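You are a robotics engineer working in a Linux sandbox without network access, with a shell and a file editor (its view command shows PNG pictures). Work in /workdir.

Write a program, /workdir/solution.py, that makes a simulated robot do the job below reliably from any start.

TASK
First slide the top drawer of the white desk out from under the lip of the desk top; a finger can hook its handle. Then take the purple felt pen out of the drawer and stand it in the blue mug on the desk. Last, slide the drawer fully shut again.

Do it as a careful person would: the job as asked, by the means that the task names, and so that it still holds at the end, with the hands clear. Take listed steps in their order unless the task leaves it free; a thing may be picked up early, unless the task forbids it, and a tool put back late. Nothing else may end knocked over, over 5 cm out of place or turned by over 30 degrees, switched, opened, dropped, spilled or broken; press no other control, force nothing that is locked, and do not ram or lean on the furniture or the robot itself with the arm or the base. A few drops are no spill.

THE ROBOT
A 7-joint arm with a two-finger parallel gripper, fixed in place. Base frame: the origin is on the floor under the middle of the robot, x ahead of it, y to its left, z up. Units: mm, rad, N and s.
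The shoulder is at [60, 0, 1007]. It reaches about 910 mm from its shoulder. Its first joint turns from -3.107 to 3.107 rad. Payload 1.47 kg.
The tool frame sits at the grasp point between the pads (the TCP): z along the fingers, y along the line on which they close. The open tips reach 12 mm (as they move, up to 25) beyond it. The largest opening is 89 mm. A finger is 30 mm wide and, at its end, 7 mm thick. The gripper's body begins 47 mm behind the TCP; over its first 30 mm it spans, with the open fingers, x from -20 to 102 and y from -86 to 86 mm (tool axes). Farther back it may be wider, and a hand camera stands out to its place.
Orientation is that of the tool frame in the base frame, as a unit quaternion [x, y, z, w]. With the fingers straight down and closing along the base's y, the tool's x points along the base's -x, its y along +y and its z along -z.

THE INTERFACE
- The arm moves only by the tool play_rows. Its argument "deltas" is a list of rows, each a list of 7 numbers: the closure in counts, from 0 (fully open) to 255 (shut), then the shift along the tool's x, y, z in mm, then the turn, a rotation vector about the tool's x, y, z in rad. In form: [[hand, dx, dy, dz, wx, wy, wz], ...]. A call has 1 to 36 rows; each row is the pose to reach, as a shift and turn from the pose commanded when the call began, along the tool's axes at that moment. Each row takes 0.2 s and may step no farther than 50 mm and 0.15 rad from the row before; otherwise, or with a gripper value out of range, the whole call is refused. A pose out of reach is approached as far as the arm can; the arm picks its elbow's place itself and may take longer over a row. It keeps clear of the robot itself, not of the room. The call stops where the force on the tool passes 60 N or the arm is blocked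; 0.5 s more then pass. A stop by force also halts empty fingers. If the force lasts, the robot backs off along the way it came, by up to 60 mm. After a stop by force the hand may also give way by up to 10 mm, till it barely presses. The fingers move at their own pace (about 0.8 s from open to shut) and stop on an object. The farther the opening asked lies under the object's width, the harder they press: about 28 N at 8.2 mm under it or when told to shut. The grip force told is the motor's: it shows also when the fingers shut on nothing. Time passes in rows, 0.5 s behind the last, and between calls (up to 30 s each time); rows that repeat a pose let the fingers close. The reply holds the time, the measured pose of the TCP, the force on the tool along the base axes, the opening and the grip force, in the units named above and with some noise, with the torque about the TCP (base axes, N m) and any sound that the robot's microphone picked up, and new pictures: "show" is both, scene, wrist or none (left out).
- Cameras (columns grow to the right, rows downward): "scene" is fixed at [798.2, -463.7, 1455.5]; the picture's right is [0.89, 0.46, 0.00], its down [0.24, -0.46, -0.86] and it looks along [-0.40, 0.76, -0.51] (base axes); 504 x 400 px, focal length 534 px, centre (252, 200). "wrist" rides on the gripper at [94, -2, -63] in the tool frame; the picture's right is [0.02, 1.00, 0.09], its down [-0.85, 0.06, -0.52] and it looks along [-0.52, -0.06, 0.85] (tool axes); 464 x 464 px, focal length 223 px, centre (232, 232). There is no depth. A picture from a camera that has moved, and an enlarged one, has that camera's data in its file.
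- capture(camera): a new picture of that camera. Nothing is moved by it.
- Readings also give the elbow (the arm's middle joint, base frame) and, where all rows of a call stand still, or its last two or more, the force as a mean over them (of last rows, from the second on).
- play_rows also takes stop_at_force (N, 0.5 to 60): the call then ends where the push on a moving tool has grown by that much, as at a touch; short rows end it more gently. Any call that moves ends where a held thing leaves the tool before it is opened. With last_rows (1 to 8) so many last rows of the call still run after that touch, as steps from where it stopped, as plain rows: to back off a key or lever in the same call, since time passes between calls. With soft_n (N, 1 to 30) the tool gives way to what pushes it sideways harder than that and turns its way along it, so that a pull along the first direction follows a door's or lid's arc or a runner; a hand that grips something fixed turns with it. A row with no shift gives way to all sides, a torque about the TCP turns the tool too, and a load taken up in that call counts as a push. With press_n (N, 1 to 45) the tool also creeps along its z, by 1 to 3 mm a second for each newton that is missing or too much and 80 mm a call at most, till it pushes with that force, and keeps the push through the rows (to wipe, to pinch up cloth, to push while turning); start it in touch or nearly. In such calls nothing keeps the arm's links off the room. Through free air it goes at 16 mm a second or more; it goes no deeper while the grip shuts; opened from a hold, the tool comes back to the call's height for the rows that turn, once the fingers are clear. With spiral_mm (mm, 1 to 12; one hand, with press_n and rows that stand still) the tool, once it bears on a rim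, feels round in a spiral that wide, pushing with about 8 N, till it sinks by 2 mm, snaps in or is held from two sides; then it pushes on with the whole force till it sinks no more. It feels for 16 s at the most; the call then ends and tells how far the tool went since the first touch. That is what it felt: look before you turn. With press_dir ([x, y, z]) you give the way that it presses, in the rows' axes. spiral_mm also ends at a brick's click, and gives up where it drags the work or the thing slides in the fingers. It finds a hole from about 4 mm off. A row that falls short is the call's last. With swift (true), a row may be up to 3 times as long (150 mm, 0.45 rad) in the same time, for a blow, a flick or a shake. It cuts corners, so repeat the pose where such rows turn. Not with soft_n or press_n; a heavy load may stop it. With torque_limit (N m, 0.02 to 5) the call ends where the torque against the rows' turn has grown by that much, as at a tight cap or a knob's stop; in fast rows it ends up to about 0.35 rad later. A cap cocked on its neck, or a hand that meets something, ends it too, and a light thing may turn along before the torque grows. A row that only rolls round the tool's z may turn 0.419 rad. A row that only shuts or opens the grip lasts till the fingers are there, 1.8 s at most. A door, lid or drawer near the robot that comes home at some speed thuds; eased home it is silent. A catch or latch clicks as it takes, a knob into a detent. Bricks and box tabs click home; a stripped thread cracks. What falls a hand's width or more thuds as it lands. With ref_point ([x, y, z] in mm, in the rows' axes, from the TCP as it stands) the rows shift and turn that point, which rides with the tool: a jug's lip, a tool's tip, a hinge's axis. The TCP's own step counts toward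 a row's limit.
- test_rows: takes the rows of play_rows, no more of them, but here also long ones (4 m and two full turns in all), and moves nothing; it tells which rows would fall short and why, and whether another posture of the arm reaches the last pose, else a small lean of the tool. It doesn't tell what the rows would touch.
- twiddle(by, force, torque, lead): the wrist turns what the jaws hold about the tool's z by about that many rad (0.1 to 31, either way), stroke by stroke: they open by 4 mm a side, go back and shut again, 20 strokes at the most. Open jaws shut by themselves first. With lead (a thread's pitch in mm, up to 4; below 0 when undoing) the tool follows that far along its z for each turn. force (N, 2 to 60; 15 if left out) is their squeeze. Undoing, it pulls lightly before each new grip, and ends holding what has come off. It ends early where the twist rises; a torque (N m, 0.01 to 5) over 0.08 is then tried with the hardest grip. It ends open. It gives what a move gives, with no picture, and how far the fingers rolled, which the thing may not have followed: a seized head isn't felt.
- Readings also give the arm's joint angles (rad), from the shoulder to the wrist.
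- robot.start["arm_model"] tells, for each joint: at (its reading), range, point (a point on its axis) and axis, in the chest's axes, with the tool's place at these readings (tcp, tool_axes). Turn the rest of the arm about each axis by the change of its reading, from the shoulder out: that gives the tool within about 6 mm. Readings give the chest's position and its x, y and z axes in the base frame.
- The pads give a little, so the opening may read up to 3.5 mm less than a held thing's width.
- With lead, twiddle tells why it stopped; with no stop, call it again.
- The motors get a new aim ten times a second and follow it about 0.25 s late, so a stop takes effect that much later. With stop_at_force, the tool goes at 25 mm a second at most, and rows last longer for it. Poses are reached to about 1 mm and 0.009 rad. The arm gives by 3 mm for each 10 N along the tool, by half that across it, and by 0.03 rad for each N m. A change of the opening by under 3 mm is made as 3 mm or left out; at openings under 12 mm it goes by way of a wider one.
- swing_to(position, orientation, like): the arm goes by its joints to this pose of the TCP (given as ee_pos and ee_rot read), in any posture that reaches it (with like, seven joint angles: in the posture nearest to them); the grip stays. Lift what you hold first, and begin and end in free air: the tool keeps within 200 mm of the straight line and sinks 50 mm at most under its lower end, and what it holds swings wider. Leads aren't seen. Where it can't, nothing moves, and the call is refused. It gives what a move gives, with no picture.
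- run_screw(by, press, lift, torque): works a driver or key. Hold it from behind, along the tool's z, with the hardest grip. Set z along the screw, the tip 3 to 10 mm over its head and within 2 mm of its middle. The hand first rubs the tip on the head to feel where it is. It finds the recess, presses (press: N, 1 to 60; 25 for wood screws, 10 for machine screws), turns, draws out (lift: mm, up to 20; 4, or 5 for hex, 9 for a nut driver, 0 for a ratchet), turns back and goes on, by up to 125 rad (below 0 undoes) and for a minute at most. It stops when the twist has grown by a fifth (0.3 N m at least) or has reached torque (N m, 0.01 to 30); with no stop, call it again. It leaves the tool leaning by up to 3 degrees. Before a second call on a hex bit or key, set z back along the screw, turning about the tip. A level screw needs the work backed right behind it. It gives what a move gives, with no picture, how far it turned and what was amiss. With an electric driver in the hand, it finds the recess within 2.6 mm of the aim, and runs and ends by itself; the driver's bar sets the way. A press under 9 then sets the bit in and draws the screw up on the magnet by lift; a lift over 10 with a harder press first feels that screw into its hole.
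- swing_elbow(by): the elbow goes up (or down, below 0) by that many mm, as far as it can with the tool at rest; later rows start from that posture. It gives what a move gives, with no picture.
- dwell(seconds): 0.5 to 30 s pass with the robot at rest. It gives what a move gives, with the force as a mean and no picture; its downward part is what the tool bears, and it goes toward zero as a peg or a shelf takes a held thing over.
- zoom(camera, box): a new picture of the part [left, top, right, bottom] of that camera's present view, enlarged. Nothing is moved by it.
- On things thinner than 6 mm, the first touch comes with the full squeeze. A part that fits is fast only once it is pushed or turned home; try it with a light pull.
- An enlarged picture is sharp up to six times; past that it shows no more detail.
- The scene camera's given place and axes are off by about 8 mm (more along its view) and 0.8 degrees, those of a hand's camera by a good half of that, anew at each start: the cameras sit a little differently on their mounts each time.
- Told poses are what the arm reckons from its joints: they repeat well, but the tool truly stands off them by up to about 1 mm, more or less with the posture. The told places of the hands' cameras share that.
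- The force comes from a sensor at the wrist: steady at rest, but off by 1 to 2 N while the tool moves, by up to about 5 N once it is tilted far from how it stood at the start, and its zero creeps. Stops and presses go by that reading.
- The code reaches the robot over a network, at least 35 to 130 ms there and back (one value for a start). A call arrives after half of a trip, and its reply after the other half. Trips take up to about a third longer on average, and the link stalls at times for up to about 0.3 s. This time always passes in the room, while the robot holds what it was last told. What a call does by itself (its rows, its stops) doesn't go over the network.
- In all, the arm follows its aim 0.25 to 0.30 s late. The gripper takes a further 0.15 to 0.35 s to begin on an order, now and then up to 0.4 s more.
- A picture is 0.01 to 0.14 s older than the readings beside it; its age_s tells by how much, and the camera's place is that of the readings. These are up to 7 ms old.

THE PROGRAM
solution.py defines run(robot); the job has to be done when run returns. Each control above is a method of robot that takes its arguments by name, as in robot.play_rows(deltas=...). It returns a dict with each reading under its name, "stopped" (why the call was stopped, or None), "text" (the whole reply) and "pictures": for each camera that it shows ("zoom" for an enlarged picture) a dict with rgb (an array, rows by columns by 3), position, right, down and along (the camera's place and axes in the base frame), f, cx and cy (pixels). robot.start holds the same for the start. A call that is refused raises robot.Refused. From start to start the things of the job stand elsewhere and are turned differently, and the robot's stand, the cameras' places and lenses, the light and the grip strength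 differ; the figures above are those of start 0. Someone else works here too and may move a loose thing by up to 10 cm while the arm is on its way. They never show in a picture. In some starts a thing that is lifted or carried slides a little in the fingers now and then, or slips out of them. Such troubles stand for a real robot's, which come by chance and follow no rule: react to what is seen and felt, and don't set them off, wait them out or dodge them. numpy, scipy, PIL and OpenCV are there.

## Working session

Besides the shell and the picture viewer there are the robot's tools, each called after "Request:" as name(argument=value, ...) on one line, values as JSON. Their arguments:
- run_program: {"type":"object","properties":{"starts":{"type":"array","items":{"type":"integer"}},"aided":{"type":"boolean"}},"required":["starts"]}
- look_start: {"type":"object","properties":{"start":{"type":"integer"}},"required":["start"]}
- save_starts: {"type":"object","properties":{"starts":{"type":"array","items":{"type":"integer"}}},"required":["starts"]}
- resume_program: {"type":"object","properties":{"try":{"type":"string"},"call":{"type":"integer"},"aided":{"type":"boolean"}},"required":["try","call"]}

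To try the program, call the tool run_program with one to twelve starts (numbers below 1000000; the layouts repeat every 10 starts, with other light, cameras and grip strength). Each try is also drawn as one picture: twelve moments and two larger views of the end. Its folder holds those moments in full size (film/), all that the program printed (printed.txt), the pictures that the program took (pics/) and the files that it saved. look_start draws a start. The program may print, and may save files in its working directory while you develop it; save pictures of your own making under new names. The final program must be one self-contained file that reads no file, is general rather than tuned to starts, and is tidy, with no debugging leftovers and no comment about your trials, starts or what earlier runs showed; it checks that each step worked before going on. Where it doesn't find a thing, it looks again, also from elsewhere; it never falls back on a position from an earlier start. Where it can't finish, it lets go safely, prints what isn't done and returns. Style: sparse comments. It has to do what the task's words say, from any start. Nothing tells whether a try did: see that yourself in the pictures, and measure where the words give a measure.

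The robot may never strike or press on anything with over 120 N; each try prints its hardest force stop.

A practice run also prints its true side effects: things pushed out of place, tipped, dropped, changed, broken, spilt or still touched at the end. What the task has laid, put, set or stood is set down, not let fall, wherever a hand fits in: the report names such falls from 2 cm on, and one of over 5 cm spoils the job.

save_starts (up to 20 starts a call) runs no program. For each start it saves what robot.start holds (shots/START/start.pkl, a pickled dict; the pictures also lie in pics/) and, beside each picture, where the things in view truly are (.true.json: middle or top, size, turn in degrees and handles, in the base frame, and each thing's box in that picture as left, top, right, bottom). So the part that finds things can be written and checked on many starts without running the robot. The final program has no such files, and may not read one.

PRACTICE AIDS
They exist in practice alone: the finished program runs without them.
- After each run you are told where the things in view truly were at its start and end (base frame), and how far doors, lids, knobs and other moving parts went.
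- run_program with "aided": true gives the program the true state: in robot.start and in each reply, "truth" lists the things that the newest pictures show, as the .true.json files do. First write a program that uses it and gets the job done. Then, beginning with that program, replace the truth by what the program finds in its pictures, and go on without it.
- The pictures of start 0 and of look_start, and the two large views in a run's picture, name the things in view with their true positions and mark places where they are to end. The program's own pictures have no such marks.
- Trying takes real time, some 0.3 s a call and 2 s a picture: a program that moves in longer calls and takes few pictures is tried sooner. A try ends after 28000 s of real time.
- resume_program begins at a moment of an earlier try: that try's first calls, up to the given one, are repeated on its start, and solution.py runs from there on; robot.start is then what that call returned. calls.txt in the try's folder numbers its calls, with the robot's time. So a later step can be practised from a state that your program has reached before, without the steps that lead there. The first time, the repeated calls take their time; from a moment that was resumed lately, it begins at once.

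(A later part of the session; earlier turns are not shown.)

View /workdir/dev/scene_b.png

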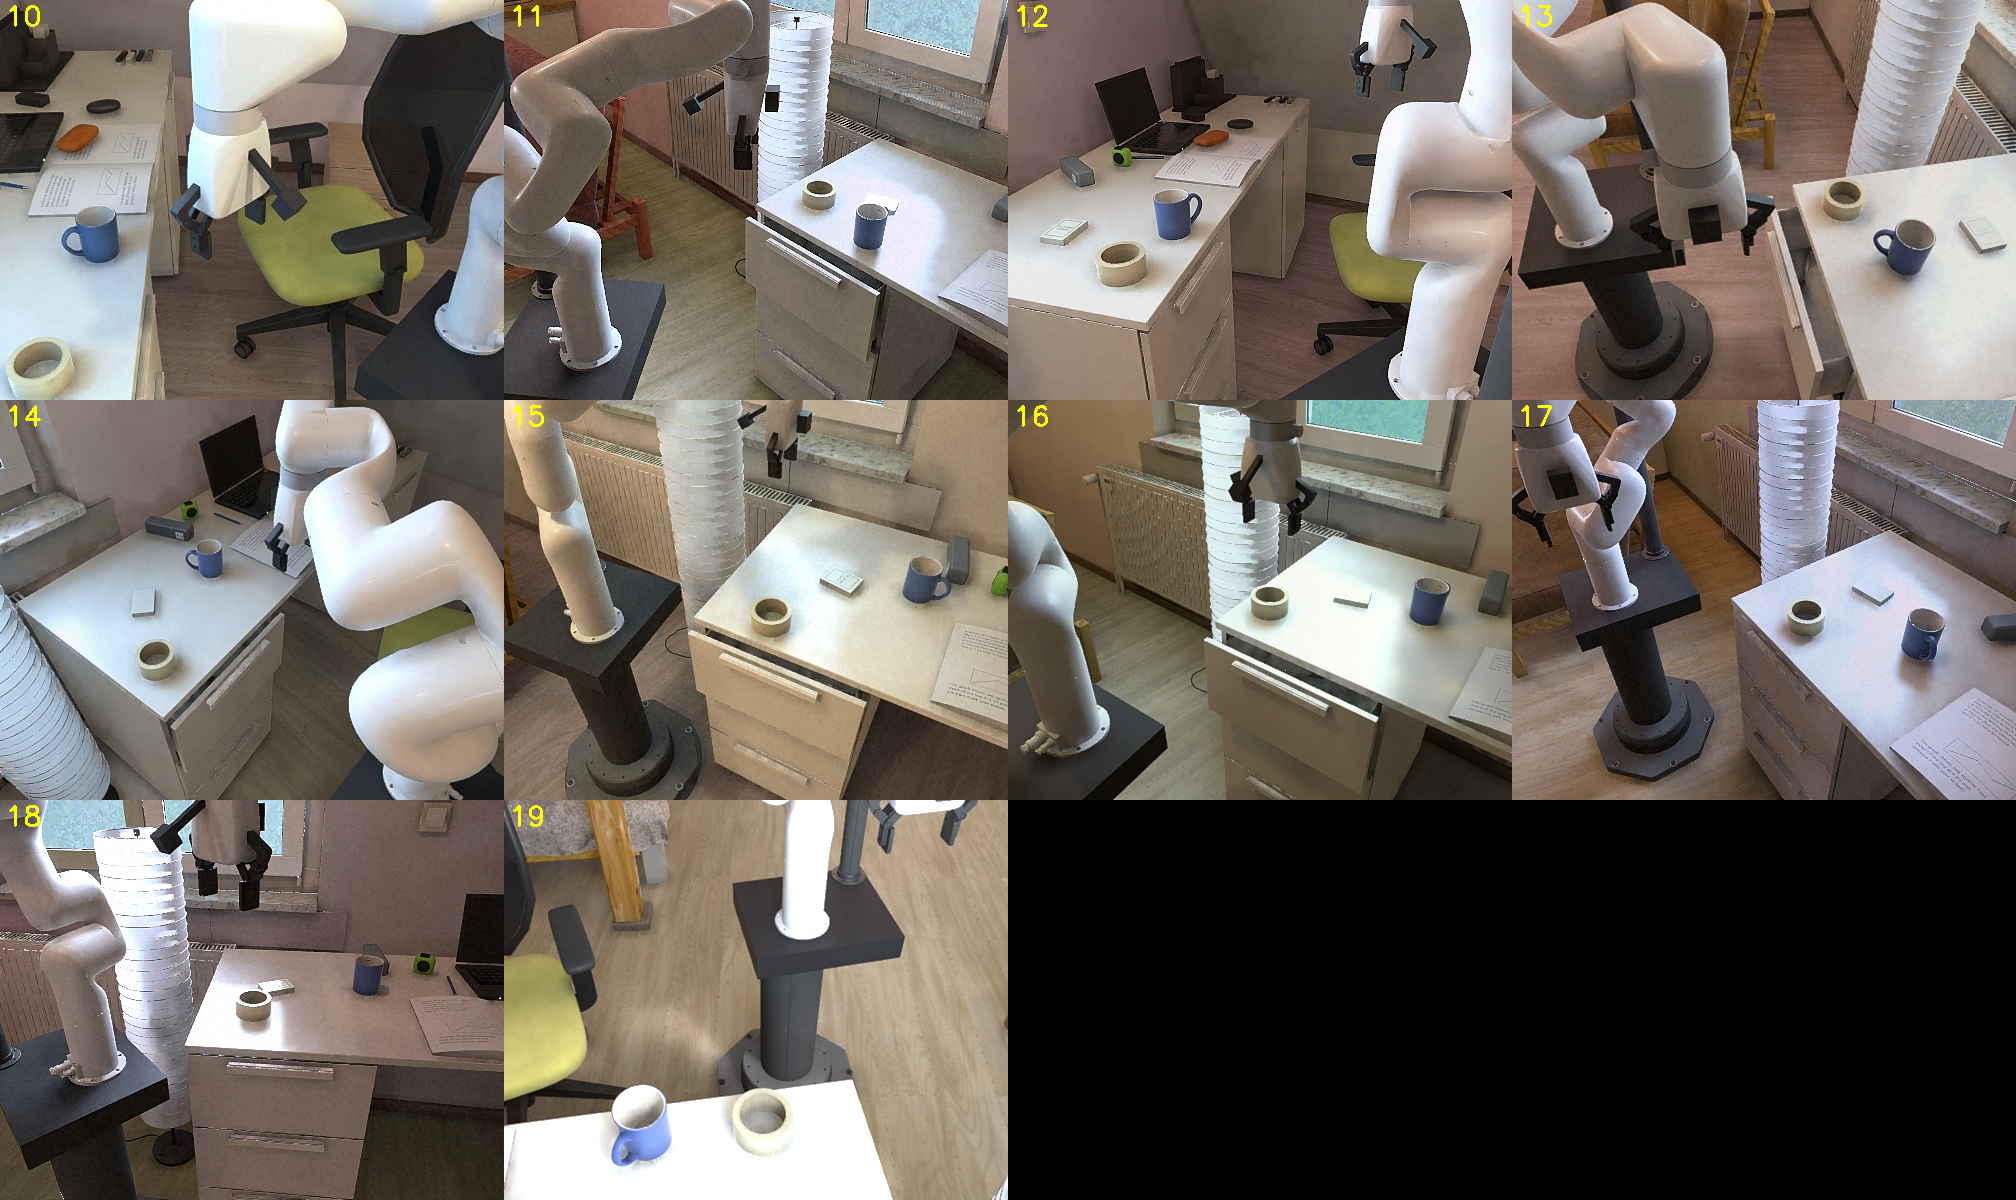

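View /workdir/dev/wrist_b.png

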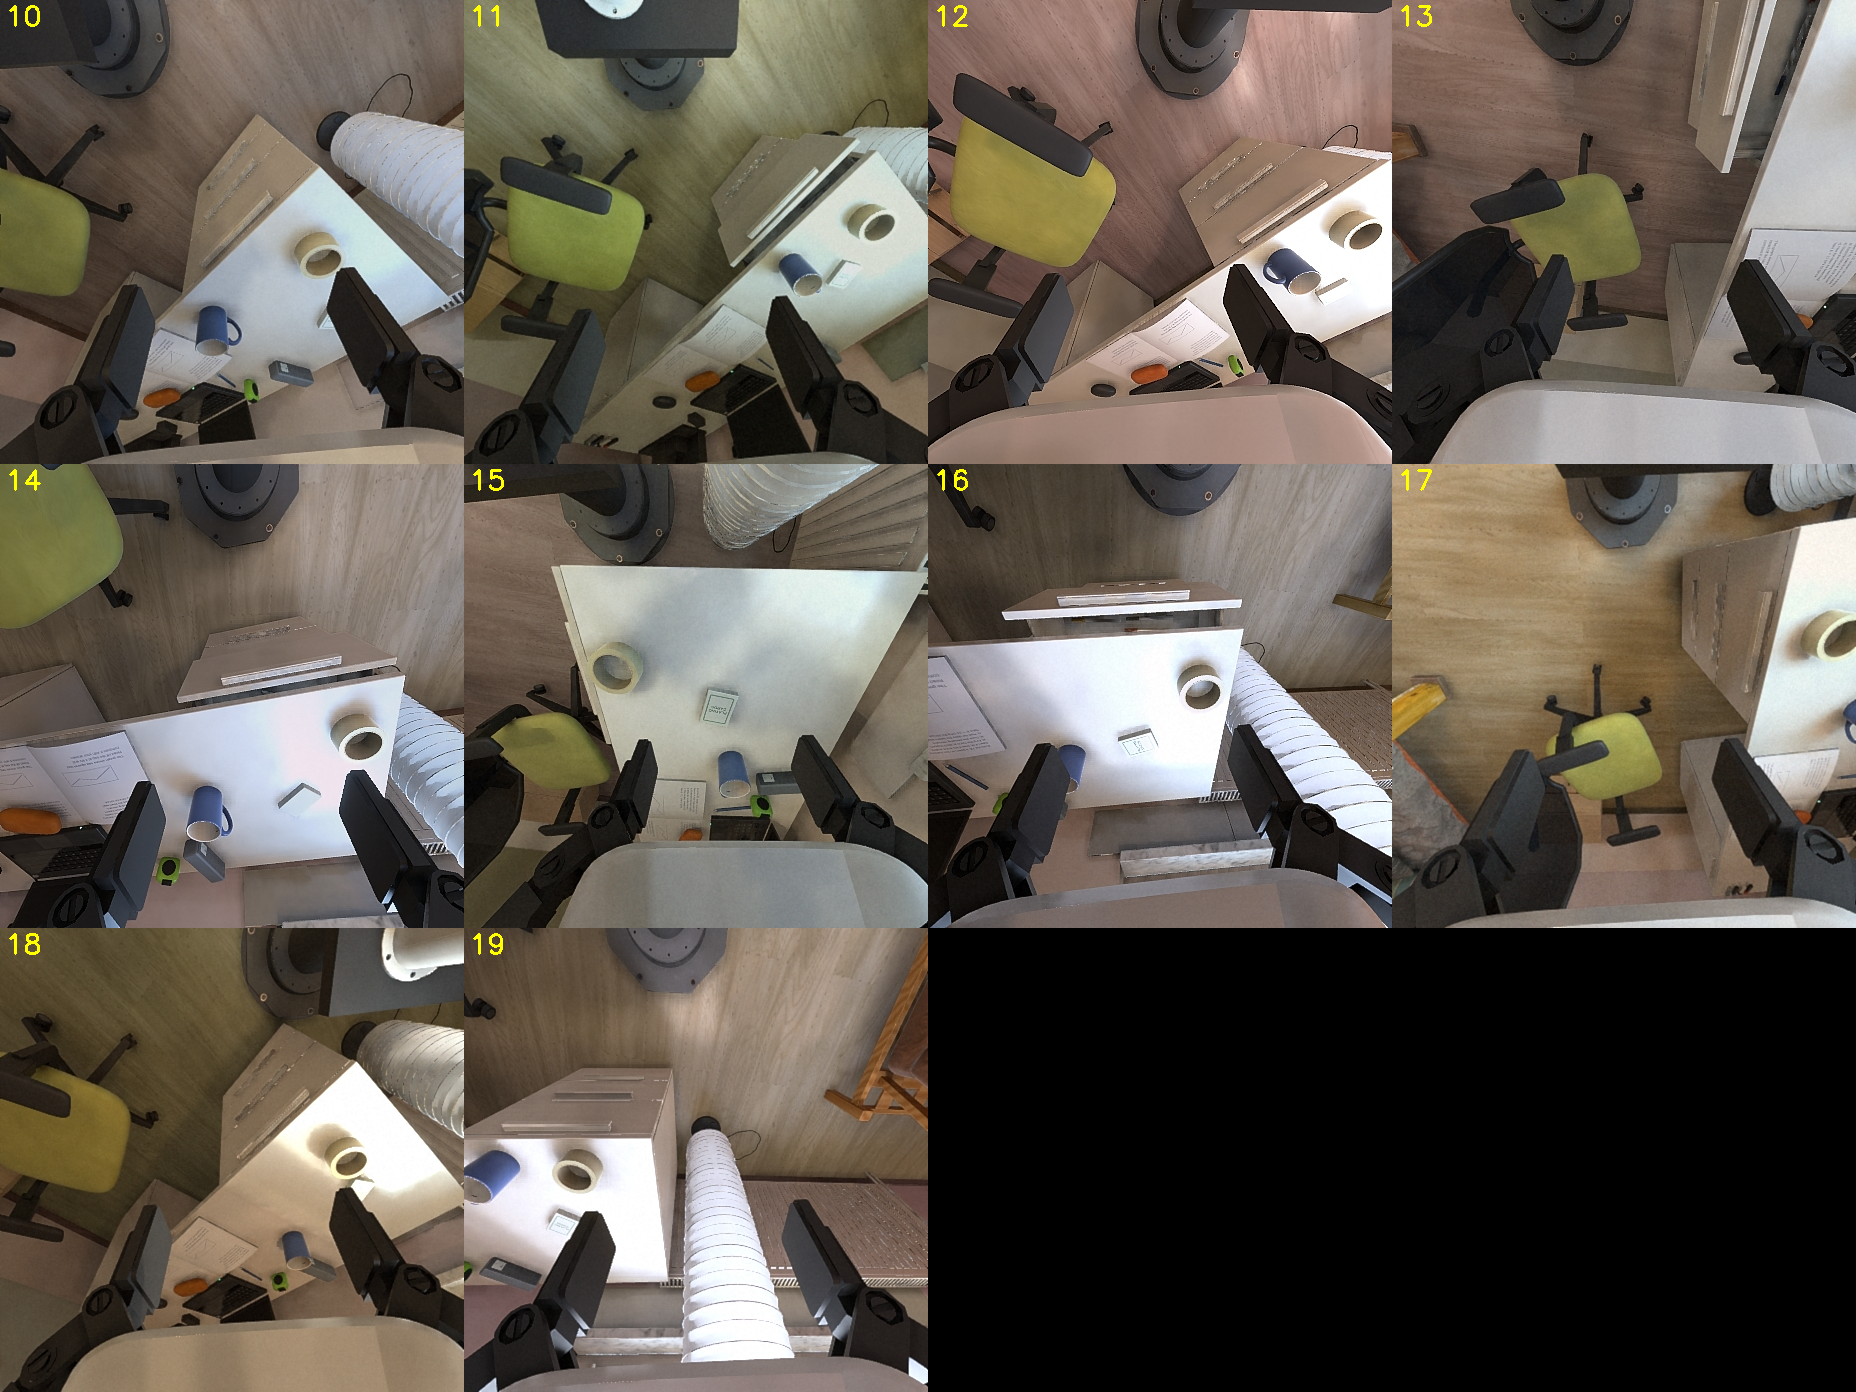

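```bash
cd /workdir; cat > dev/xlib.py <<'E'
import numpy as np, cv2, pickle, time, os, sys
from scipy.spatial.transform import Rotation as Rot
UP=np.array([0,0,1.])
def unit(v): v=np.asarray(v,float); return v/np.linalg.norm(v)
def frame(z,x):
    z=unit(z); x=unit(np.asarray(x,float)-np.dot(x,z)*z); return np.column_stack([x,np.cross(z,x),z])
class X:
    def __init__(s,robot):
        s.r=robot; s.last=robot.start; s.hand=0; s.log=[]; s.truth={}
        s.note(robot.start)
        w=robot.start['pictures'].get('wrist') if robot.start.get('pictures') else None
        if w is None: w=s.cap('wrist')
        s.cp=s.R.T@(w['position']-s.p); s.cR=s.R.T@np.column_stack([w['right'],w['down'],w['along']])
    def note(s,r,tag=''):
        if 'ee_pos' in r: s.last=r
        for t in (r.get('truth') or []) if not isinstance(r.get('truth'),dict) else r['truth'].get('things',[]): s.truth[t['name']]=t
        if r.get('pictures'): s.log.append(dict(tag=tag,p=s.p,R=s.R,gap=s.last['finger_gap'],pictures=r['pictures'],truth=dict(s.truth)))
        return r
    @property
    def p(s): return np.array(s.last['ee_pos'],float)
    @property
    def R(s): return Rot.from_quat(s.last['ee_rot']).as_matrix()
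    def rows(s,p,R,step,turn):
        d=s.R.T@(p-s.p); w=Rot.from_matrix(s.R.T@R).as_rotvec()
        n=max(1,int(np.ceil(max(np.linalg.norm(d)/step,np.linalg.norm(w)/turn))))
        return [[s.hand,*map(float,d*k/n),*map(float,w*k/n)] for k in range(1,n+1)]
    def go(s,p=None,R=None,hand=None,step=35,turn=0.13,**kw):
        p=s.p if p is None else np.asarray(p,float); R=s.R if R is None else R
        if hand is not None: s.hand=hand
        for _ in range(12):
            rows=s.rows(p,R,step,turn)
            r=s.note(s.r.play_rows(deltas=rows[:36],**kw))
            if r['stopped'] or len(rows)<=36: break
        print('go',np.round(p),'err',np.round(s.p-p,1),round(Rot.from_matrix(s.R.T@R).magnitude(),3),'F',r['ft_force'],'gap',r['finger_gap'],'q',r['joint angles'],r['stopped'])
        return r
    def cap(s,c,tag=''): return s.note(s.r.capture(camera=c),tag)['pictures'][c]
    def zoom(s,c,box,tag=''): return s.note(s.r.zoom(camera=c,box=[int(b) for b in box]),tag)['pictures']['zoom']
    def save(s): pickle.dump(s.log,open('log.pkl','wb'))
def proj(c,P):
    d=np.asarray(P,float)-c['position']; z=d@c['along']
    return np.stack([c['cx']+c['f']*(d@c['right'])/z,c['cy']+c['f']*(d@c['down'])/z],-1)
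def box_at(c,P,h):
    u,v=proj(c,P); H,W=c['rgb'].shape[:2]
    u=np.clip(u,h,W-h); v=np.clip(v,h,H-h)
    return [u-h,v-h,u+h,v+h]
E
cat > dev/e1.py <<'E'
def run(robot):
    print(os.getcwd(), os.listdir('.'), sys.version)
    print(robot.start.get('truth'))
    x=X(robot)
    try:
        d=x.truth['top desk drawer']; H=np.array(d['handles'][0]); a=unit(d['axis']); s=np.cross(UP,a)
        sc=robot.start['pictures']['scene']
        z=x.zoom('scene',box_at(sc,H,70),'handle'); print({k:(v if k!='rgb' else v.shape) for k,v in z.items()})
        R=frame(-UP,a)
        r=x.go(H+a*20+UP*330,R); print(r['text']); print(r.keys())
        x.cap('wrist')
        x.go(H-a*60+UP*130,R)
        w=x.cap('wrist'); z=x.zoom('wrist',box_at(w,H+s*90,58)); print({k:(v if k!='rgb' else v.shape) for k,v in z.items()})
        x.go(H+a*80+UP*130,R)
        w=x.cap('wrist'); x.zoom('wrist',box_at(w,H+s*90,58))
        x.zoom('scene',box_at(sc,x.p+UP*90,90))
        R=frame(-UP,s)
        x.go(H+a*0+s*100+UP*110,R)
        w=x.cap('wrist'); x.zoom('wrist',box_at(w,H+s*90,58))
        x.zoom('scene',box_at(sc,x.p+UP*90,90))
        r=robot.test_rows(deltas=[[0,0,0,100,0,0,0],[0,0,0,900,0,0,0]]); print(r)
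        r=robot.test_rows(deltas=[[0,0,0,100,0,0,0]]); print(r)
        t=time.time(); A=np.random.rand(1000,1000); A@A; print(time.time()-t, os.cpu_count())
    finally: x.save()
E
cat dev/xlib.py dev/e1.py > solution.py
```

```text
(no output)
```

Request:
run_program(starts=[7], aided=true)

```text
start 7: the program ran to its end; ended at 8 s after 16 calls; force stops 0; side effects: none; picture: runs/002_start7/film.png
truly, at the start (base frame, mm): top desk drawer middle [465.0, 476.0, 599.0], slid to 0.0 (shut 0.0, open 374.0); mug middle [661.0, 571.0, 816.0], turned -28.0 degrees; packing tape roll middle [441.0, 397.0, 792.0], turned -90.0 degrees
truly, at the end (base frame, mm): top desk drawer middle [465.0, 476.0, 599.0], slid to 0.0 (shut 0.0, open 374.0); mug middle [661.0, 571.0, 816.0], turned -28.0 degrees; packing tape roll middle [441.0, 397.0, 792.0], turned -90.0 degrees
truly, parts that move: top desk drawer slides from 0 (shut) to 374 (open) mm: 0 at the start, 0 to 0 on the way, 0 at the end
0, 0.0], [0.0, 1.0, 0.0], [0.0, 0.0, 1.0]]
dict_keys(['stopped', 'text', 't', 'ee_pos', 'ee_rot', 'ft_force', 'ft_torque', 'finger_gap', 'gripper_force', 'joint angles', 'elbow', 'out of reach, approached as far as the arm can', "joints allow a turn about the tool's z of", 'chest position', 'chest axes', 'truth', 'pictures'])
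go [479. 342. 849.] err [  2.7 -78.6 205.5] 0.344 F [0.3, 0.3, 0.1] gap 88.8 q [-0.209, 1.562, 2.395, 1.592, -1.534, 2.396, -3.056] None
{'position': array([ 462.1,  179.1, 1116.7]), 'right': array([-0.9727,  0.2129, -0.0916]), 'down': array([0.1466, 0.8712, 0.4687]), 'along': array([ 0.1796,  0.4425, -0.8786]), 'f': 929.0, 'cx': 340.0, 'cy': 396.0, 'age_s': 0.093, 'rgb': (464, 464, 3)}
go [491. 202. 849.] err [ -9.9  59.7 201.9] 0.334 F [-0.2, 0.4, -0.2] gap 88.8 q [-0.216, 1.571, 2.391, 1.604, -1.532, 2.393, -3.063] None
go [584. 291. 829.] err [-102.2  -28.7  222.1] 1.907 F [0.6, 0.4, -0.2] gap 88.8 q [-0.216, 1.569, 2.391, 1.602, -1.532, 2.393, -3.063] None
{'stopped': None, 'text': 'would fall short: row 2 (row 2: joint 7 at its end (1 is at the shoulder); short by 745.0 mm and 0.0 rad; no clear posture reaches the last pose from here)', 'would fall short': 'row 2 (row 2: joint 7 at its end (1 is at the shoulder); short by 745.0 mm and 0.0 rad; no clear posture reaches the last pose from here)', 'truth': [{'name': 'top desk drawer', 'centre': [465.0, 476.0, 599.0], 'handles': [[484.0, 282.0, 719.0]], 'moves': 'slides', 'axis': [0.09, -1.0, 0.0], 'now': 0.0, 'shut_open': [0.0, 374.0]}, {'name': 'mug', 'centre': [661.0, 571.0, 816.0], 'size': [116.0, 78.0, 95.0], 'yaw': -28.0, 'tilt': 0, 'foot_top_z': [769.0, 864.0], 'handles': [[709.0, 546.0, 824.0]]}, {'name': 'packing tape roll', 'centre': [441.0, 397.0, 792.0], 'size': [96.0, 96.0, 46.0], 'yaw': -90.0, 'tilt': 0, 'foot_top_z': [769.0, 815.0]}], 'pictures': {}}
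{'stopped': None, 'text': 'every row is in reach', 'every row is in reach': '', 'truth': [{'name': 'top desk drawer', 'centre': [465.0, 476.0, 599.0], 'handles': [[484.0, 282.0, 719.0]], 'moves': 'slides', 'axis': [0.09, -1.0, 0.0], 'now': 0.0, 'shut_open': [0.0, 374.0]}, {'name': 'mug', 'centre': [661.0, 571.0, 816.0], 'size': [116.0, 78.0, 95.0], 'yaw': -28.0, 'tilt': 0, 'foot_top_z': [769.0, 864.0], 'handles': [[709.0, 546.0, 824.0]]}, {'name': 'packing tape roll', 'centre': [441.0, 397.0, 792.0], 'size': [96.0, 96.0, 46.0], 'yaw': -90.0, 'tilt': 0, 'foot_top_z': [769.0, 815.0]}], 'pictures': {}}
0.05152010917663574 2
```

```bash
cd /workdir; ls runs runs/*/ runs/*/pics; head -c 2600 runs/002_start7/printed.txt; cat runs/002_start7/calls.txt | cut -c1-200
```

```text
runs:
002_start7

runs/002_start7/:
calls.txt
film
film.png
log.pkl
pics
printed.txt
solution.py

runs/002_start7/pics:
000_scene.json
000_scene.png
000_wrist.json
000_wrist.png
001_zoom.json
001_zoom.png
003_wrist.json
003_wrist.png
006_wrist.json
006_wrist.png
007_zoom.json
007_zoom.png
009_wrist.json
009_wrist.png
010_zoom.json
010_zoom.png
011_zoom.json
011_zoom.png
013_wrist.json
013_wrist.png
014_zoom.json
014_zoom.png
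015_zoom.json
015_zoom.png
/workdir/runs/002_start7 ['.link', 'solution.py', 'printed.txt', 'pics'] 3.13.15 (main, Aug  5 2026, 12:25:43) [GCC 15.3.0]
[{'name': 'top desk drawer', 'centre': [465.0, 476.0, 599.0], 'handles': [[484.0, 282.0, 719.0]], 'moves': 'slides', 'axis': [0.09, -1.0, 0.0], 'now': 0.0, 'shut_open': [0.0, 374.0]}, {'name': 'mug', 'centre': [661.0, 571.0, 816.0], 'size': [116.0, 78.0, 95.0], 'yaw': -28.0, 'tilt': 0, 'foot_top_z': [769.0, 864.0], 'handles': [[709.0, 546.0, 824.0]]}, {'name': 'packing tape roll', 'centre': [441.0, 397.0, 792.0], 'size': [96.0, 96.0, 46.0], 'yaw': -90.0, 'tilt': 0, 'foot_top_z': [769.0, 815.0]}]
{'position': array([ 762.9, -448.8, 1398.3]), 'right': array([0.8957, 0.4446, 0.    ]), 'down': array([ 0.2327, -0.4687, -0.8521]), 'along': array([-0.3789,  0.7633, -0.5233]), 'f': 1285.1, 'cx': 157.7, 'cy': -14.3, 'age_s': 0.069, 'rgb': (400, 504, 3)}
go [ 486.  262. 1049.] err [-4.1  0.4 11.5] 0.344 F [0.7, 0.3, 0.1] gap 88.8 q [-0.218, 1.536, 2.386, 1.576, -1.513, 2.382, -3.061] None
t: 4.8
ee_pos: [481.7, 262.5, 1060.5]
ee_rot: [-0.612, 0.791, 0.001, 0.0]
ft_force: [0.7, 0.3, 0.1]
ft_torque: [-0.05, 0.09, 0.0]
finger_gap: 88.8
gripper_force: 0.0
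joint angles: [-0.218, 1.536, 2.386, 1.576, -1.513, 2.382, -3.061]
elbow: [352.0, -28.2, 1055.0]
out of reach, approached as far as the arm can: row 11 (row 11: joint 7 at its end (1 is at the shoulder); short by 3.0 mm and 0.087 rad)
joints allow a turn about the tool's z of: [6.109, 0.0]
chest position: [-0.1, 0.0, 1007.0]
chest axes: [[1.0, 0.0, 0.0], [0.0, 1.0, 0.0], [0.0, 0.0, 1.0]]
dict_keys(['stopped', 'text', 't', 'ee_pos', 'ee_rot', 'ft_force', 'ft_torque', 'finger_gap', 'gripper_force', 'joint angles', 'elbow', 'out of reach, approached as far as the arm can', "joints allow a turn about the tool's z of", 'chest position', 'chest axes', 'truth', 'pictures'])
go [479. 342. 849.] err [  2.7 -78.6 205.5] 0.344 F [0.3, 0.3, 0.1] gap 88.8 q [-0.209, 1.562, 2.395, 1.592, -1.534, 2.396, -3.056] None
{'position': array([ 462.1,  179.1, 1116.7]), 'right': array([-0.9727,  0.2129, -0.0916]), 'down': array([0.1466, 0.8712, 0.4687]), 'along': array([ 0.1796,  0.4425, -0.8786]), 'f': 929.0, 'cx': 340.0, 'cy': 396.0, 'age_s': 0.093, 'rgb': (464, 464, 3)}
go [491. 202. 849.] err [ -9.9  59.7 201.9] 0.334 F [-0.2, 0.4, -0.2] gap 88.8 q [-0.216, 1.571, 2.391, 1.604, -1.532, 2.393, -3.063] None
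go [584. 291. 829.] err [-102.2  -28.7  222.1] 1.907 F [0.6, 0.4, -0.2] gap 88.8 q [-0.216, 1.569, 2.391, 1.602, -1.532, 2.393, -3.063] None
{'stopped': None, 'text': 'would fall short: row 2 (row 2: joint 7 at it1 0.1 s zoom
2 4.8 s play_rows
3 4.9 s capture
4 5.7 s play_rows
5 5.7 s capture
6 5.8 s zoom
7 6.6 s play_rows
8 6.7 s capture
9 6.8 s zoom
10 6.8 s zoom
11 7.6 s play_rows
12 7.7 s capture
13 7.8 s zoom
14 7.8 s zoom
15 7.9 s test_rows
16 8.0 s test_rows
```

View /workdir/runs/002_start7/film.png

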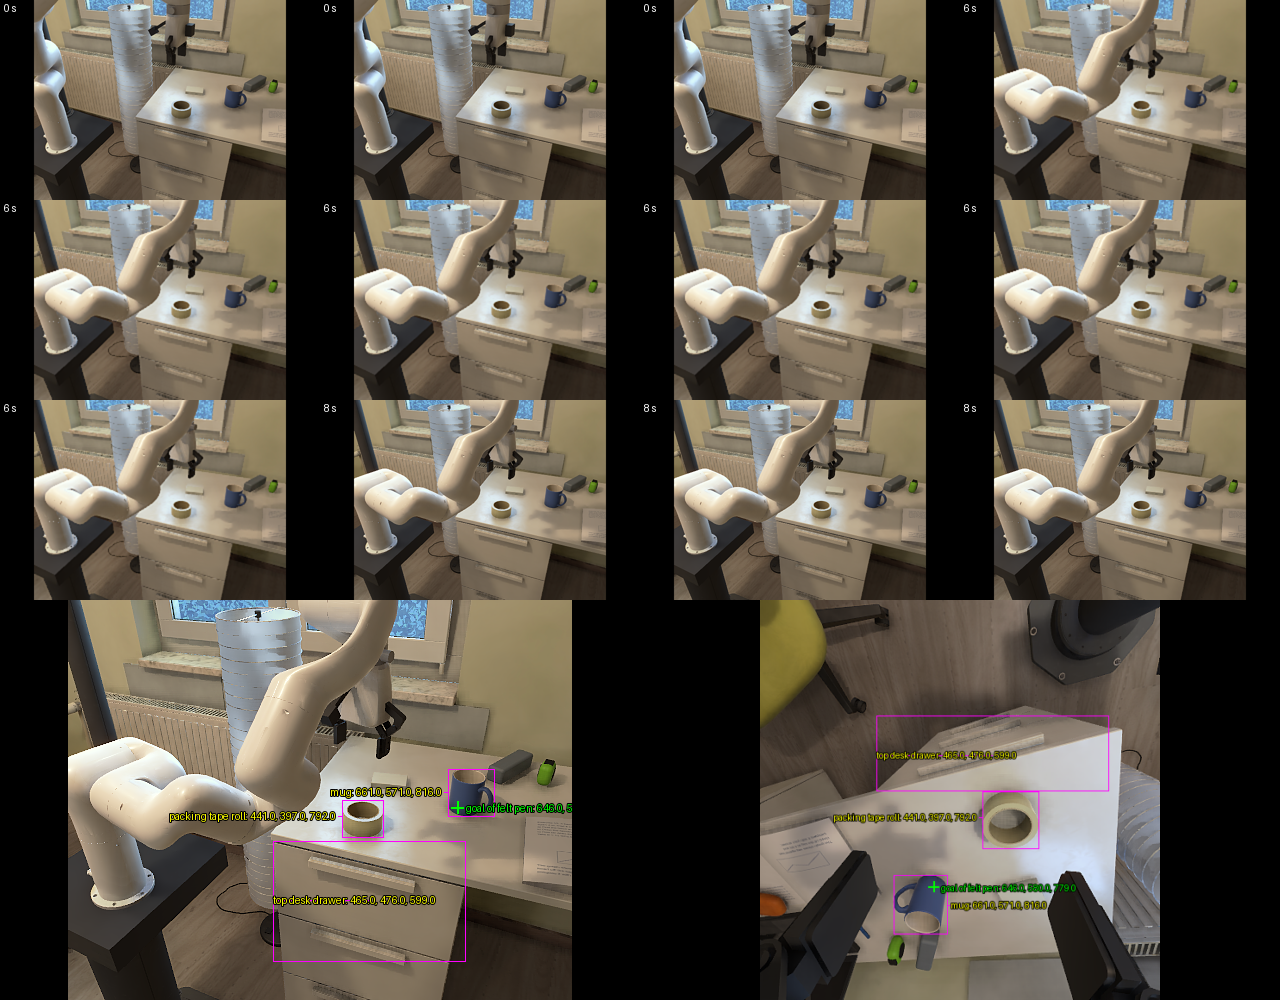

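```bash
cd /workdir; cat >> dev/xlib.py <<'E'
def rodr(a,t):
    K=np.array([[0,-a[2],a[1]],[a[2],0,-a[0]],[-a[1],a[0],0]]); return np.eye(3)+np.sin(t)*K+(1-np.cos(t))*K@K
class Arm:
    def __init__(s,st):
        m=st['arm_model']; c=np.array(st['chest position']); A=np.array(st['chest axes']).T
        s.q0=np.array(m['at']); s.lim=np.array(m['range']); s.pt=np.array(m['point'])@A.T+c
        s.ax=np.array([unit(A@a) for a in m['axis']]); s.p0=A@m['tcp']+c; s.R0=A@np.array(m['tool_axes']).T
    def fk(s,q):
        R=np.eye(3); t=np.zeros(3); P=[];Ax=[]
        for i in range(7):
            P.append(R@s.pt[i]+t); Ax.append(R@s.ax[i])
            Q=rodr(s.ax[i],q[i]-s.q0[i]); t=t+R@(s.pt[i]-Q@s.pt[i]); R=R@Q
        return R@s.p0+t,R@s.R0,np.array(P),np.array(Ax)
    def ik(s,p,R,q):
        q=np.array(q,float)
        for it in range(80):
            p1,R1,P,Ax=s.fk(q)
            e=np.r_[(p-p1)/300,Rot.from_matrix(R@R1.T).as_rotvec(),-0.1*q[2]*(it<50)]
            J=np.vstack([np.cross(Ax,p1-P).T/300,Ax.T,0.1*np.eye(7)[2]*(it<50)])
            if np.linalg.norm(e)<1e-3: return q
            dq=np.linalg.solve(J.T@J+1e-4*np.eye(7),J.T@e); dq*=min(1,0.4/abs(dq).max())
            q=q+dq; q[6]=(q[6]+np.pi)%(2*np.pi)-np.pi; q[:6]=np.clip(q[:6],s.lim[:6,0],s.lim[:6,1])
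    def nat(s,p,R): return s.ik(p,R,[np.arctan2(p[1],p[0]-60),0,0,1.5,0,1.5,0])
def swing(x,arm,p,R):
    q=arm.nat(p,R)
    try: r=x.note(x.r.swing_to(position=[float(v) for v in p],orientation=Rot.from_matrix(R).as_quat().tolist(),like=q.tolist()))
    except x.r.Refused as e: print('refused',e); return
    print('swing',np.round(p),np.round(q,2),r['joint angles'],np.round(x.p-p,1),r['stopped'],r['t'])
E
cat > dev/e1.py <<'E'
def run(robot):
    x=X(robot); arm=Arm(robot.start)
    try:
        d=x.truth['top desk drawer']; H=np.array(d['handles'][0]); a=unit(d['axis']); s=np.cross(UP,a)
        sc=robot.start['pictures']['scene']
        R=frame(-UP,a)
        swing(x,arm,H+a*20+UP*330,R)
        x.cap('wrist'); x.zoom('scene',box_at(sc,x.p+UP*90,90))
        x.go(H-a*60+UP*130,R)
        w=x.cap('wrist'); z=x.zoom('wrist',box_at(w,H+s*90,58))
        x.go(H+a*80+UP*130,R)
        w=x.cap('wrist'); x.zoom('wrist',box_at(w,H+s*90,58))
        x.zoom('scene',box_at(sc,x.p+UP*120,110))
        R=frame(-UP,s)
        x.go(H+a*0+s*100+UP*110,R)
        w=x.cap('wrist'); x.zoom('wrist',box_at(w,H+s*90,58))
        x.zoom('scene',box_at(sc,x.p+UP*120,110))
        R=frame(-UP,-a)
        x.go(H+a*95+UP*80,R,hand=255)
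        w=x.cap('wrist'); x.zoom('wrist',box_at(w,H+s*90,58))
        x.zoom('scene',box_at(sc,x.p+UP*120,110))
    finally: x.save()
E
cat dev/xlib.py dev/e1.py > solution.py
cat > dev/sheet.py <<'E'
import sys,glob,cv2,numpy as np,os
# sheet.py out cols size files...
out,cols,size=sys.argv[1],int(sys.argv[2]),int(sys.argv[3]); ims=[]
for f in sys.argv[4:]:
    im=cv2.imread(f); k=size/max(im.shape[:2]); im=cv2.resize(im,None,fx=k,fy=k,interpolation=cv2.INTER_AREA if k<1 else cv2.INTER_CUBIC)
    c=np.zeros((size,size,3),np.uint8); c[:im.shape[0],:im.shape[1]]=im[:size,:size]
    parts=f.split('/'); tag=(parts[1][-9:]+' ' if len(parts)>2 else '')+os.path.basename(f)[:-4]
    cv2.putText(c,tag,(3,14),0,0.45,(0,255,255),1); ims.append(c)
while len(ims)%cols: ims.append(np.zeros_like(ims[0]))
cv2.imwrite(out,np.vstack([np.hstack(ims[i:i+cols]) for i in range(0,len(ims),cols)]))
E
```

```text
(no output)
```

Request:
run_program(starts=[7], aided=true)

```text
start 7: the program ran to its end; ended at 17 s after 18 calls; force stops 0; side effects: none; picture: runs/003_start7/film.png
truly, at the start (base frame, mm): top desk drawer middle [465.0, 476.0, 599.0], slid to 0.0 (shut 0.0, open 374.0); mug middle [661.0, 571.0, 816.0], turned -28.0 degrees; packing tape roll middle [441.0, 397.0, 792.0], turned -90.0 degrees
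truly, at the end (base frame, mm): 
truly, parts that move: top desk drawer slides from 0 (shut) to 374 (open) mm: 0 at the start, 0 to 0 on the way, 0 at the end
swing [ 486.  262. 1049.] [ 0.55  0.07 -0.    1.72  0.    1.35  2.03] [0.539, 0.07, 0.012, 1.723, 0.0, 1.349, 2.033] [-0.3  0.2  0.1] None 5.9
go [479. 342. 849.] err [ 0.2 -0.4 -0.9] 0.003 F [0.5, 0.0, -0.3] gap 88.8 q [0.623, 0.372, 0.066, 1.915, -0.031, 0.859, 2.185] None
go [491. 202. 849.] err [-1.   0.1  1. ] 0.003 F [-0.1, 0.1, -0.4] gap 88.8 q [0.45, 0.178, -0.01, 2.185, 0.005, 0.778, 1.913] None
go [584. 291. 829.] err [ 1.7 -0.9  0.2] 0.004 F [0.3, 0.1, 0.4] gap 88.8 q [0.326, 0.595, 0.216, 1.639, -0.152, 0.925, 0.513] None
go [493. 187. 799.] err [-0.2  0.3 -0.5] 0.007 F [0.0, 0.1, 0.1] gap 0.0 q [-0.093, 0.311, 0.504, 2.232, -0.255, 0.646, -1.066] None
```

```bash
cd /workdir; python3 dev/sheet.py dev/v.png 4 464 runs/002_start7/pics/001_zoom.png $(ls runs/003_start7/pics/*.png | tail -n +3 | grep -v 003_)
```

```text
(no output)
```

View /workdir/dev/v.png

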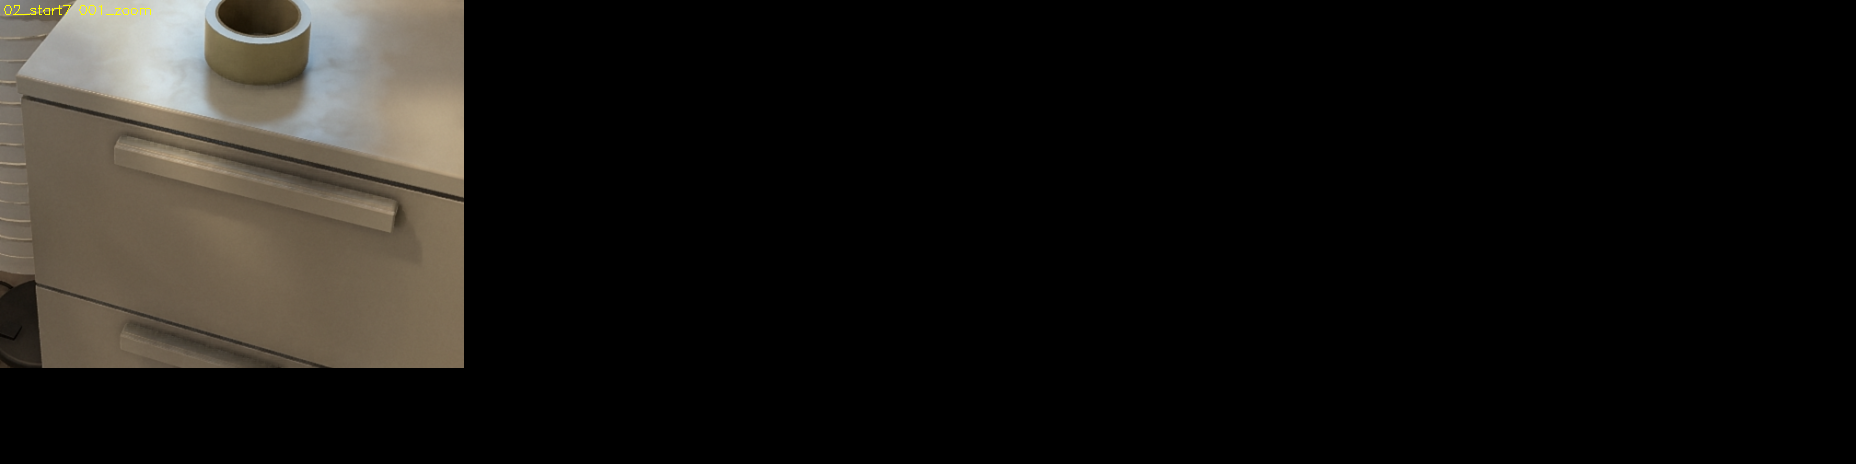

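```bash
cd /workdir; python3 dev/sheet.py dev/v.png 4 464 $(ls runs/003_start7/pics/*.png | tail -n +4 )
```

```text
(no output)
```

View /workdir/dev/v.png

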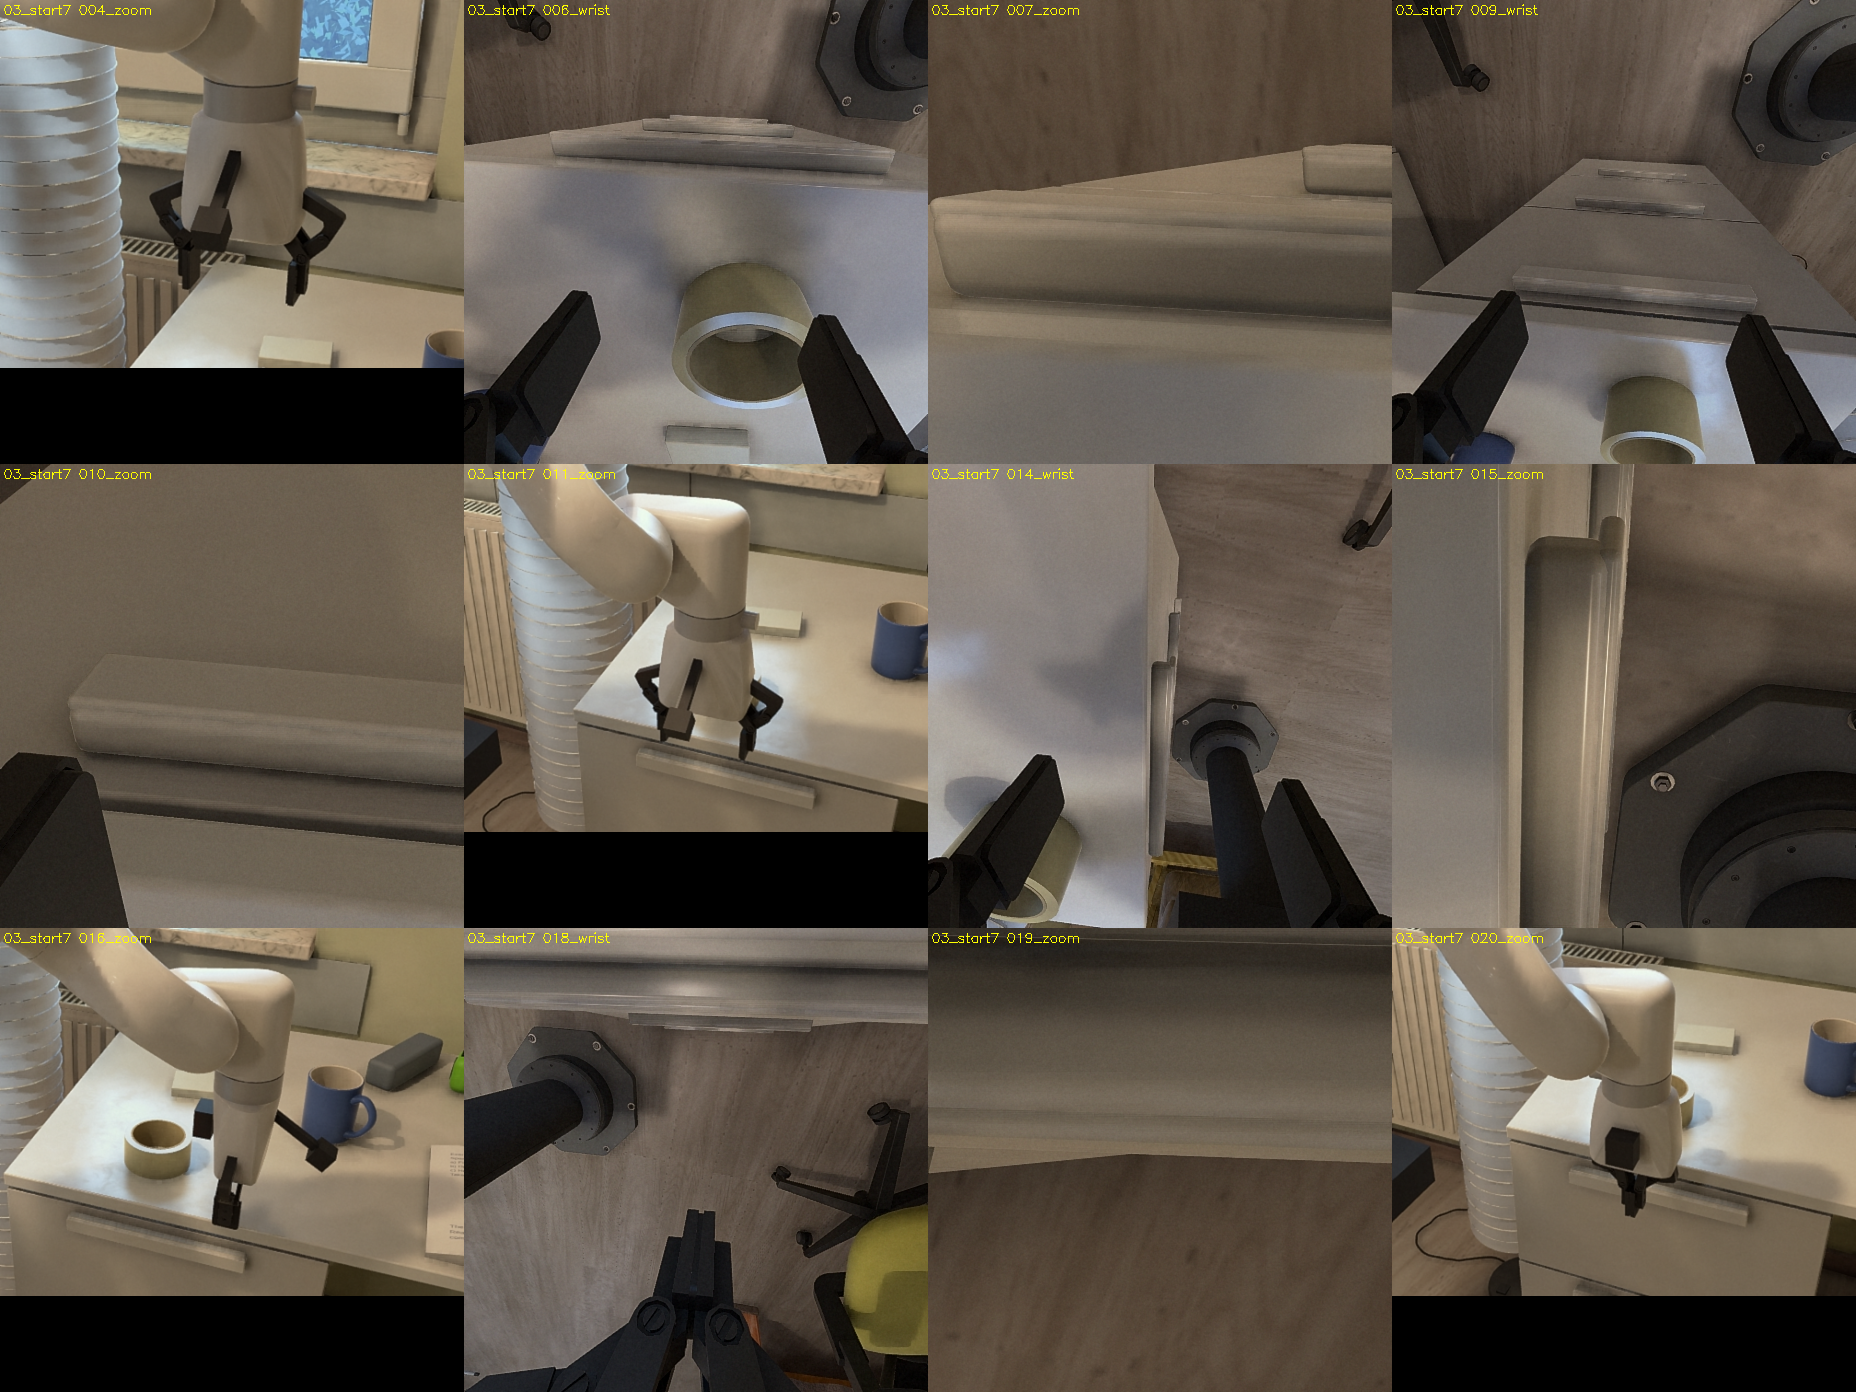

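```bash
cd /workdir; cat > dev/e1.py <<'E'
def run(robot):
    x=X(robot); arm=Arm(robot.start)
    try:
        d=x.truth['top desk drawer']; H=np.array(d['handles'][0]); a=unit((H-d['centre'])*[1,1,0]); s=np.cross(UP,a)
        sc=robot.start['pictures']['scene']
        t=np.radians(40); R=frame(-UP*np.cos(t)-s*np.sin(t),s)
        C=H+s*350+a*22
        p=C-R@x.cp
        swing(x,arm,p+UP*250,R)
        x.go(p-UP*10,R)
        w=x.cap('wrist'); x.zoom('wrist',box_at(w,H+s*120,39))
        x.go(p+UP*250,R)
        R=frame(-UP,s)
        x.go(H+UP*200,R)
        # heights by touch across the handle with the shut fingers
        x.go(H+UP*90+a*50,R,hand=255)
        for off in [30,24,21,18,15]:
            x.go(H+UP*50+a*off,R)
            r=x.go(H+UP*5+a*off,R,step=2,stop_at_force=3)
            print('OFF',off,'z',x.p[2]-H[2],'a',(x.p-H)@a,r['ft_force'],r['stopped'])
            x.go(x.p+UP*20,R)
            if off==24: x.zoom('scene',box_at(sc,x.p+UP*20,50))
    finally: x.save()
E
python3 - <<'E'
s=open('/workdir/dev/e1.py').read()
# open fingers: the inner finger does the probing, so the body stays clear of the front
s=s.replace("x.go(H+UP*90+a*50,R,hand=255)","x.go(H+UP*90+a*90,R)").replace("[30,24,21,18,15]","[72,66,62,58,52]").replace("H+UP*50+a*off","H+UP*40+a*off").replace("H+UP*5+a*off","H+UP*8+a*off").replace("off==24","off==58")
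open('/workdir/dev/e1.py','w').write(s)
E
cat dev/xlib.py dev/e1.py > solution.py
```

```text
(no output)
```

Request:
run_program(starts=[3], aided=true)

```text
start 3: the program crashed; ended at 0 s after 0 calls; force stops 0; side effects: none; picture: runs/004_start3/film.png
truly, at the start (base frame, mm): top desk drawer middle [249.0, 613.0, 581.0], slid to 70.4 (shut 0.0, open 374.0); felt pen middle [134.0, 523.0, 520.0], turned -25.0 degrees; mug middle [284.0, 663.0, 798.0], turned -117.0 degrees; packing tape roll middle [115.0, 598.0, 774.0], turned -69.0 degrees
truly, at the end (base frame, mm): top desk drawer middle [249.0, 613.0, 581.0], slid to 70.4 (shut 0.0, open 374.0); felt pen middle [134.0, 523.0, 520.0], turned -25.0 degrees; mug middle [284.0, 663.0, 798.0], turned -117.0 degrees; packing tape roll middle [115.0, 598.0, 774.0], turned -69.0 degrees
truly, parts that move: top desk drawer slides from 0 (shut) to 374 (open) mm: 70.4 at the start, 70.4 to 70.4 on the way, 70.4 at the end
Traceback (most recent call last):
  File "solution.py", line 82, in run
    swing(x,arm,p+UP*250,R)
    ~~~~~^^^^^^^^^^^^^^^^^^
  File "solution.py", line 71, in swing
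    try: r=x.note(x.r.swing_to(position=[float(v) for v in p],orientation=Rot.from_matrix(R).as_quat().tolist(),like=q.tolist()))
                                                                                                                     ^^^^^^^^
AttributeError: 'NoneType' object has no attribute 'tolist'
```

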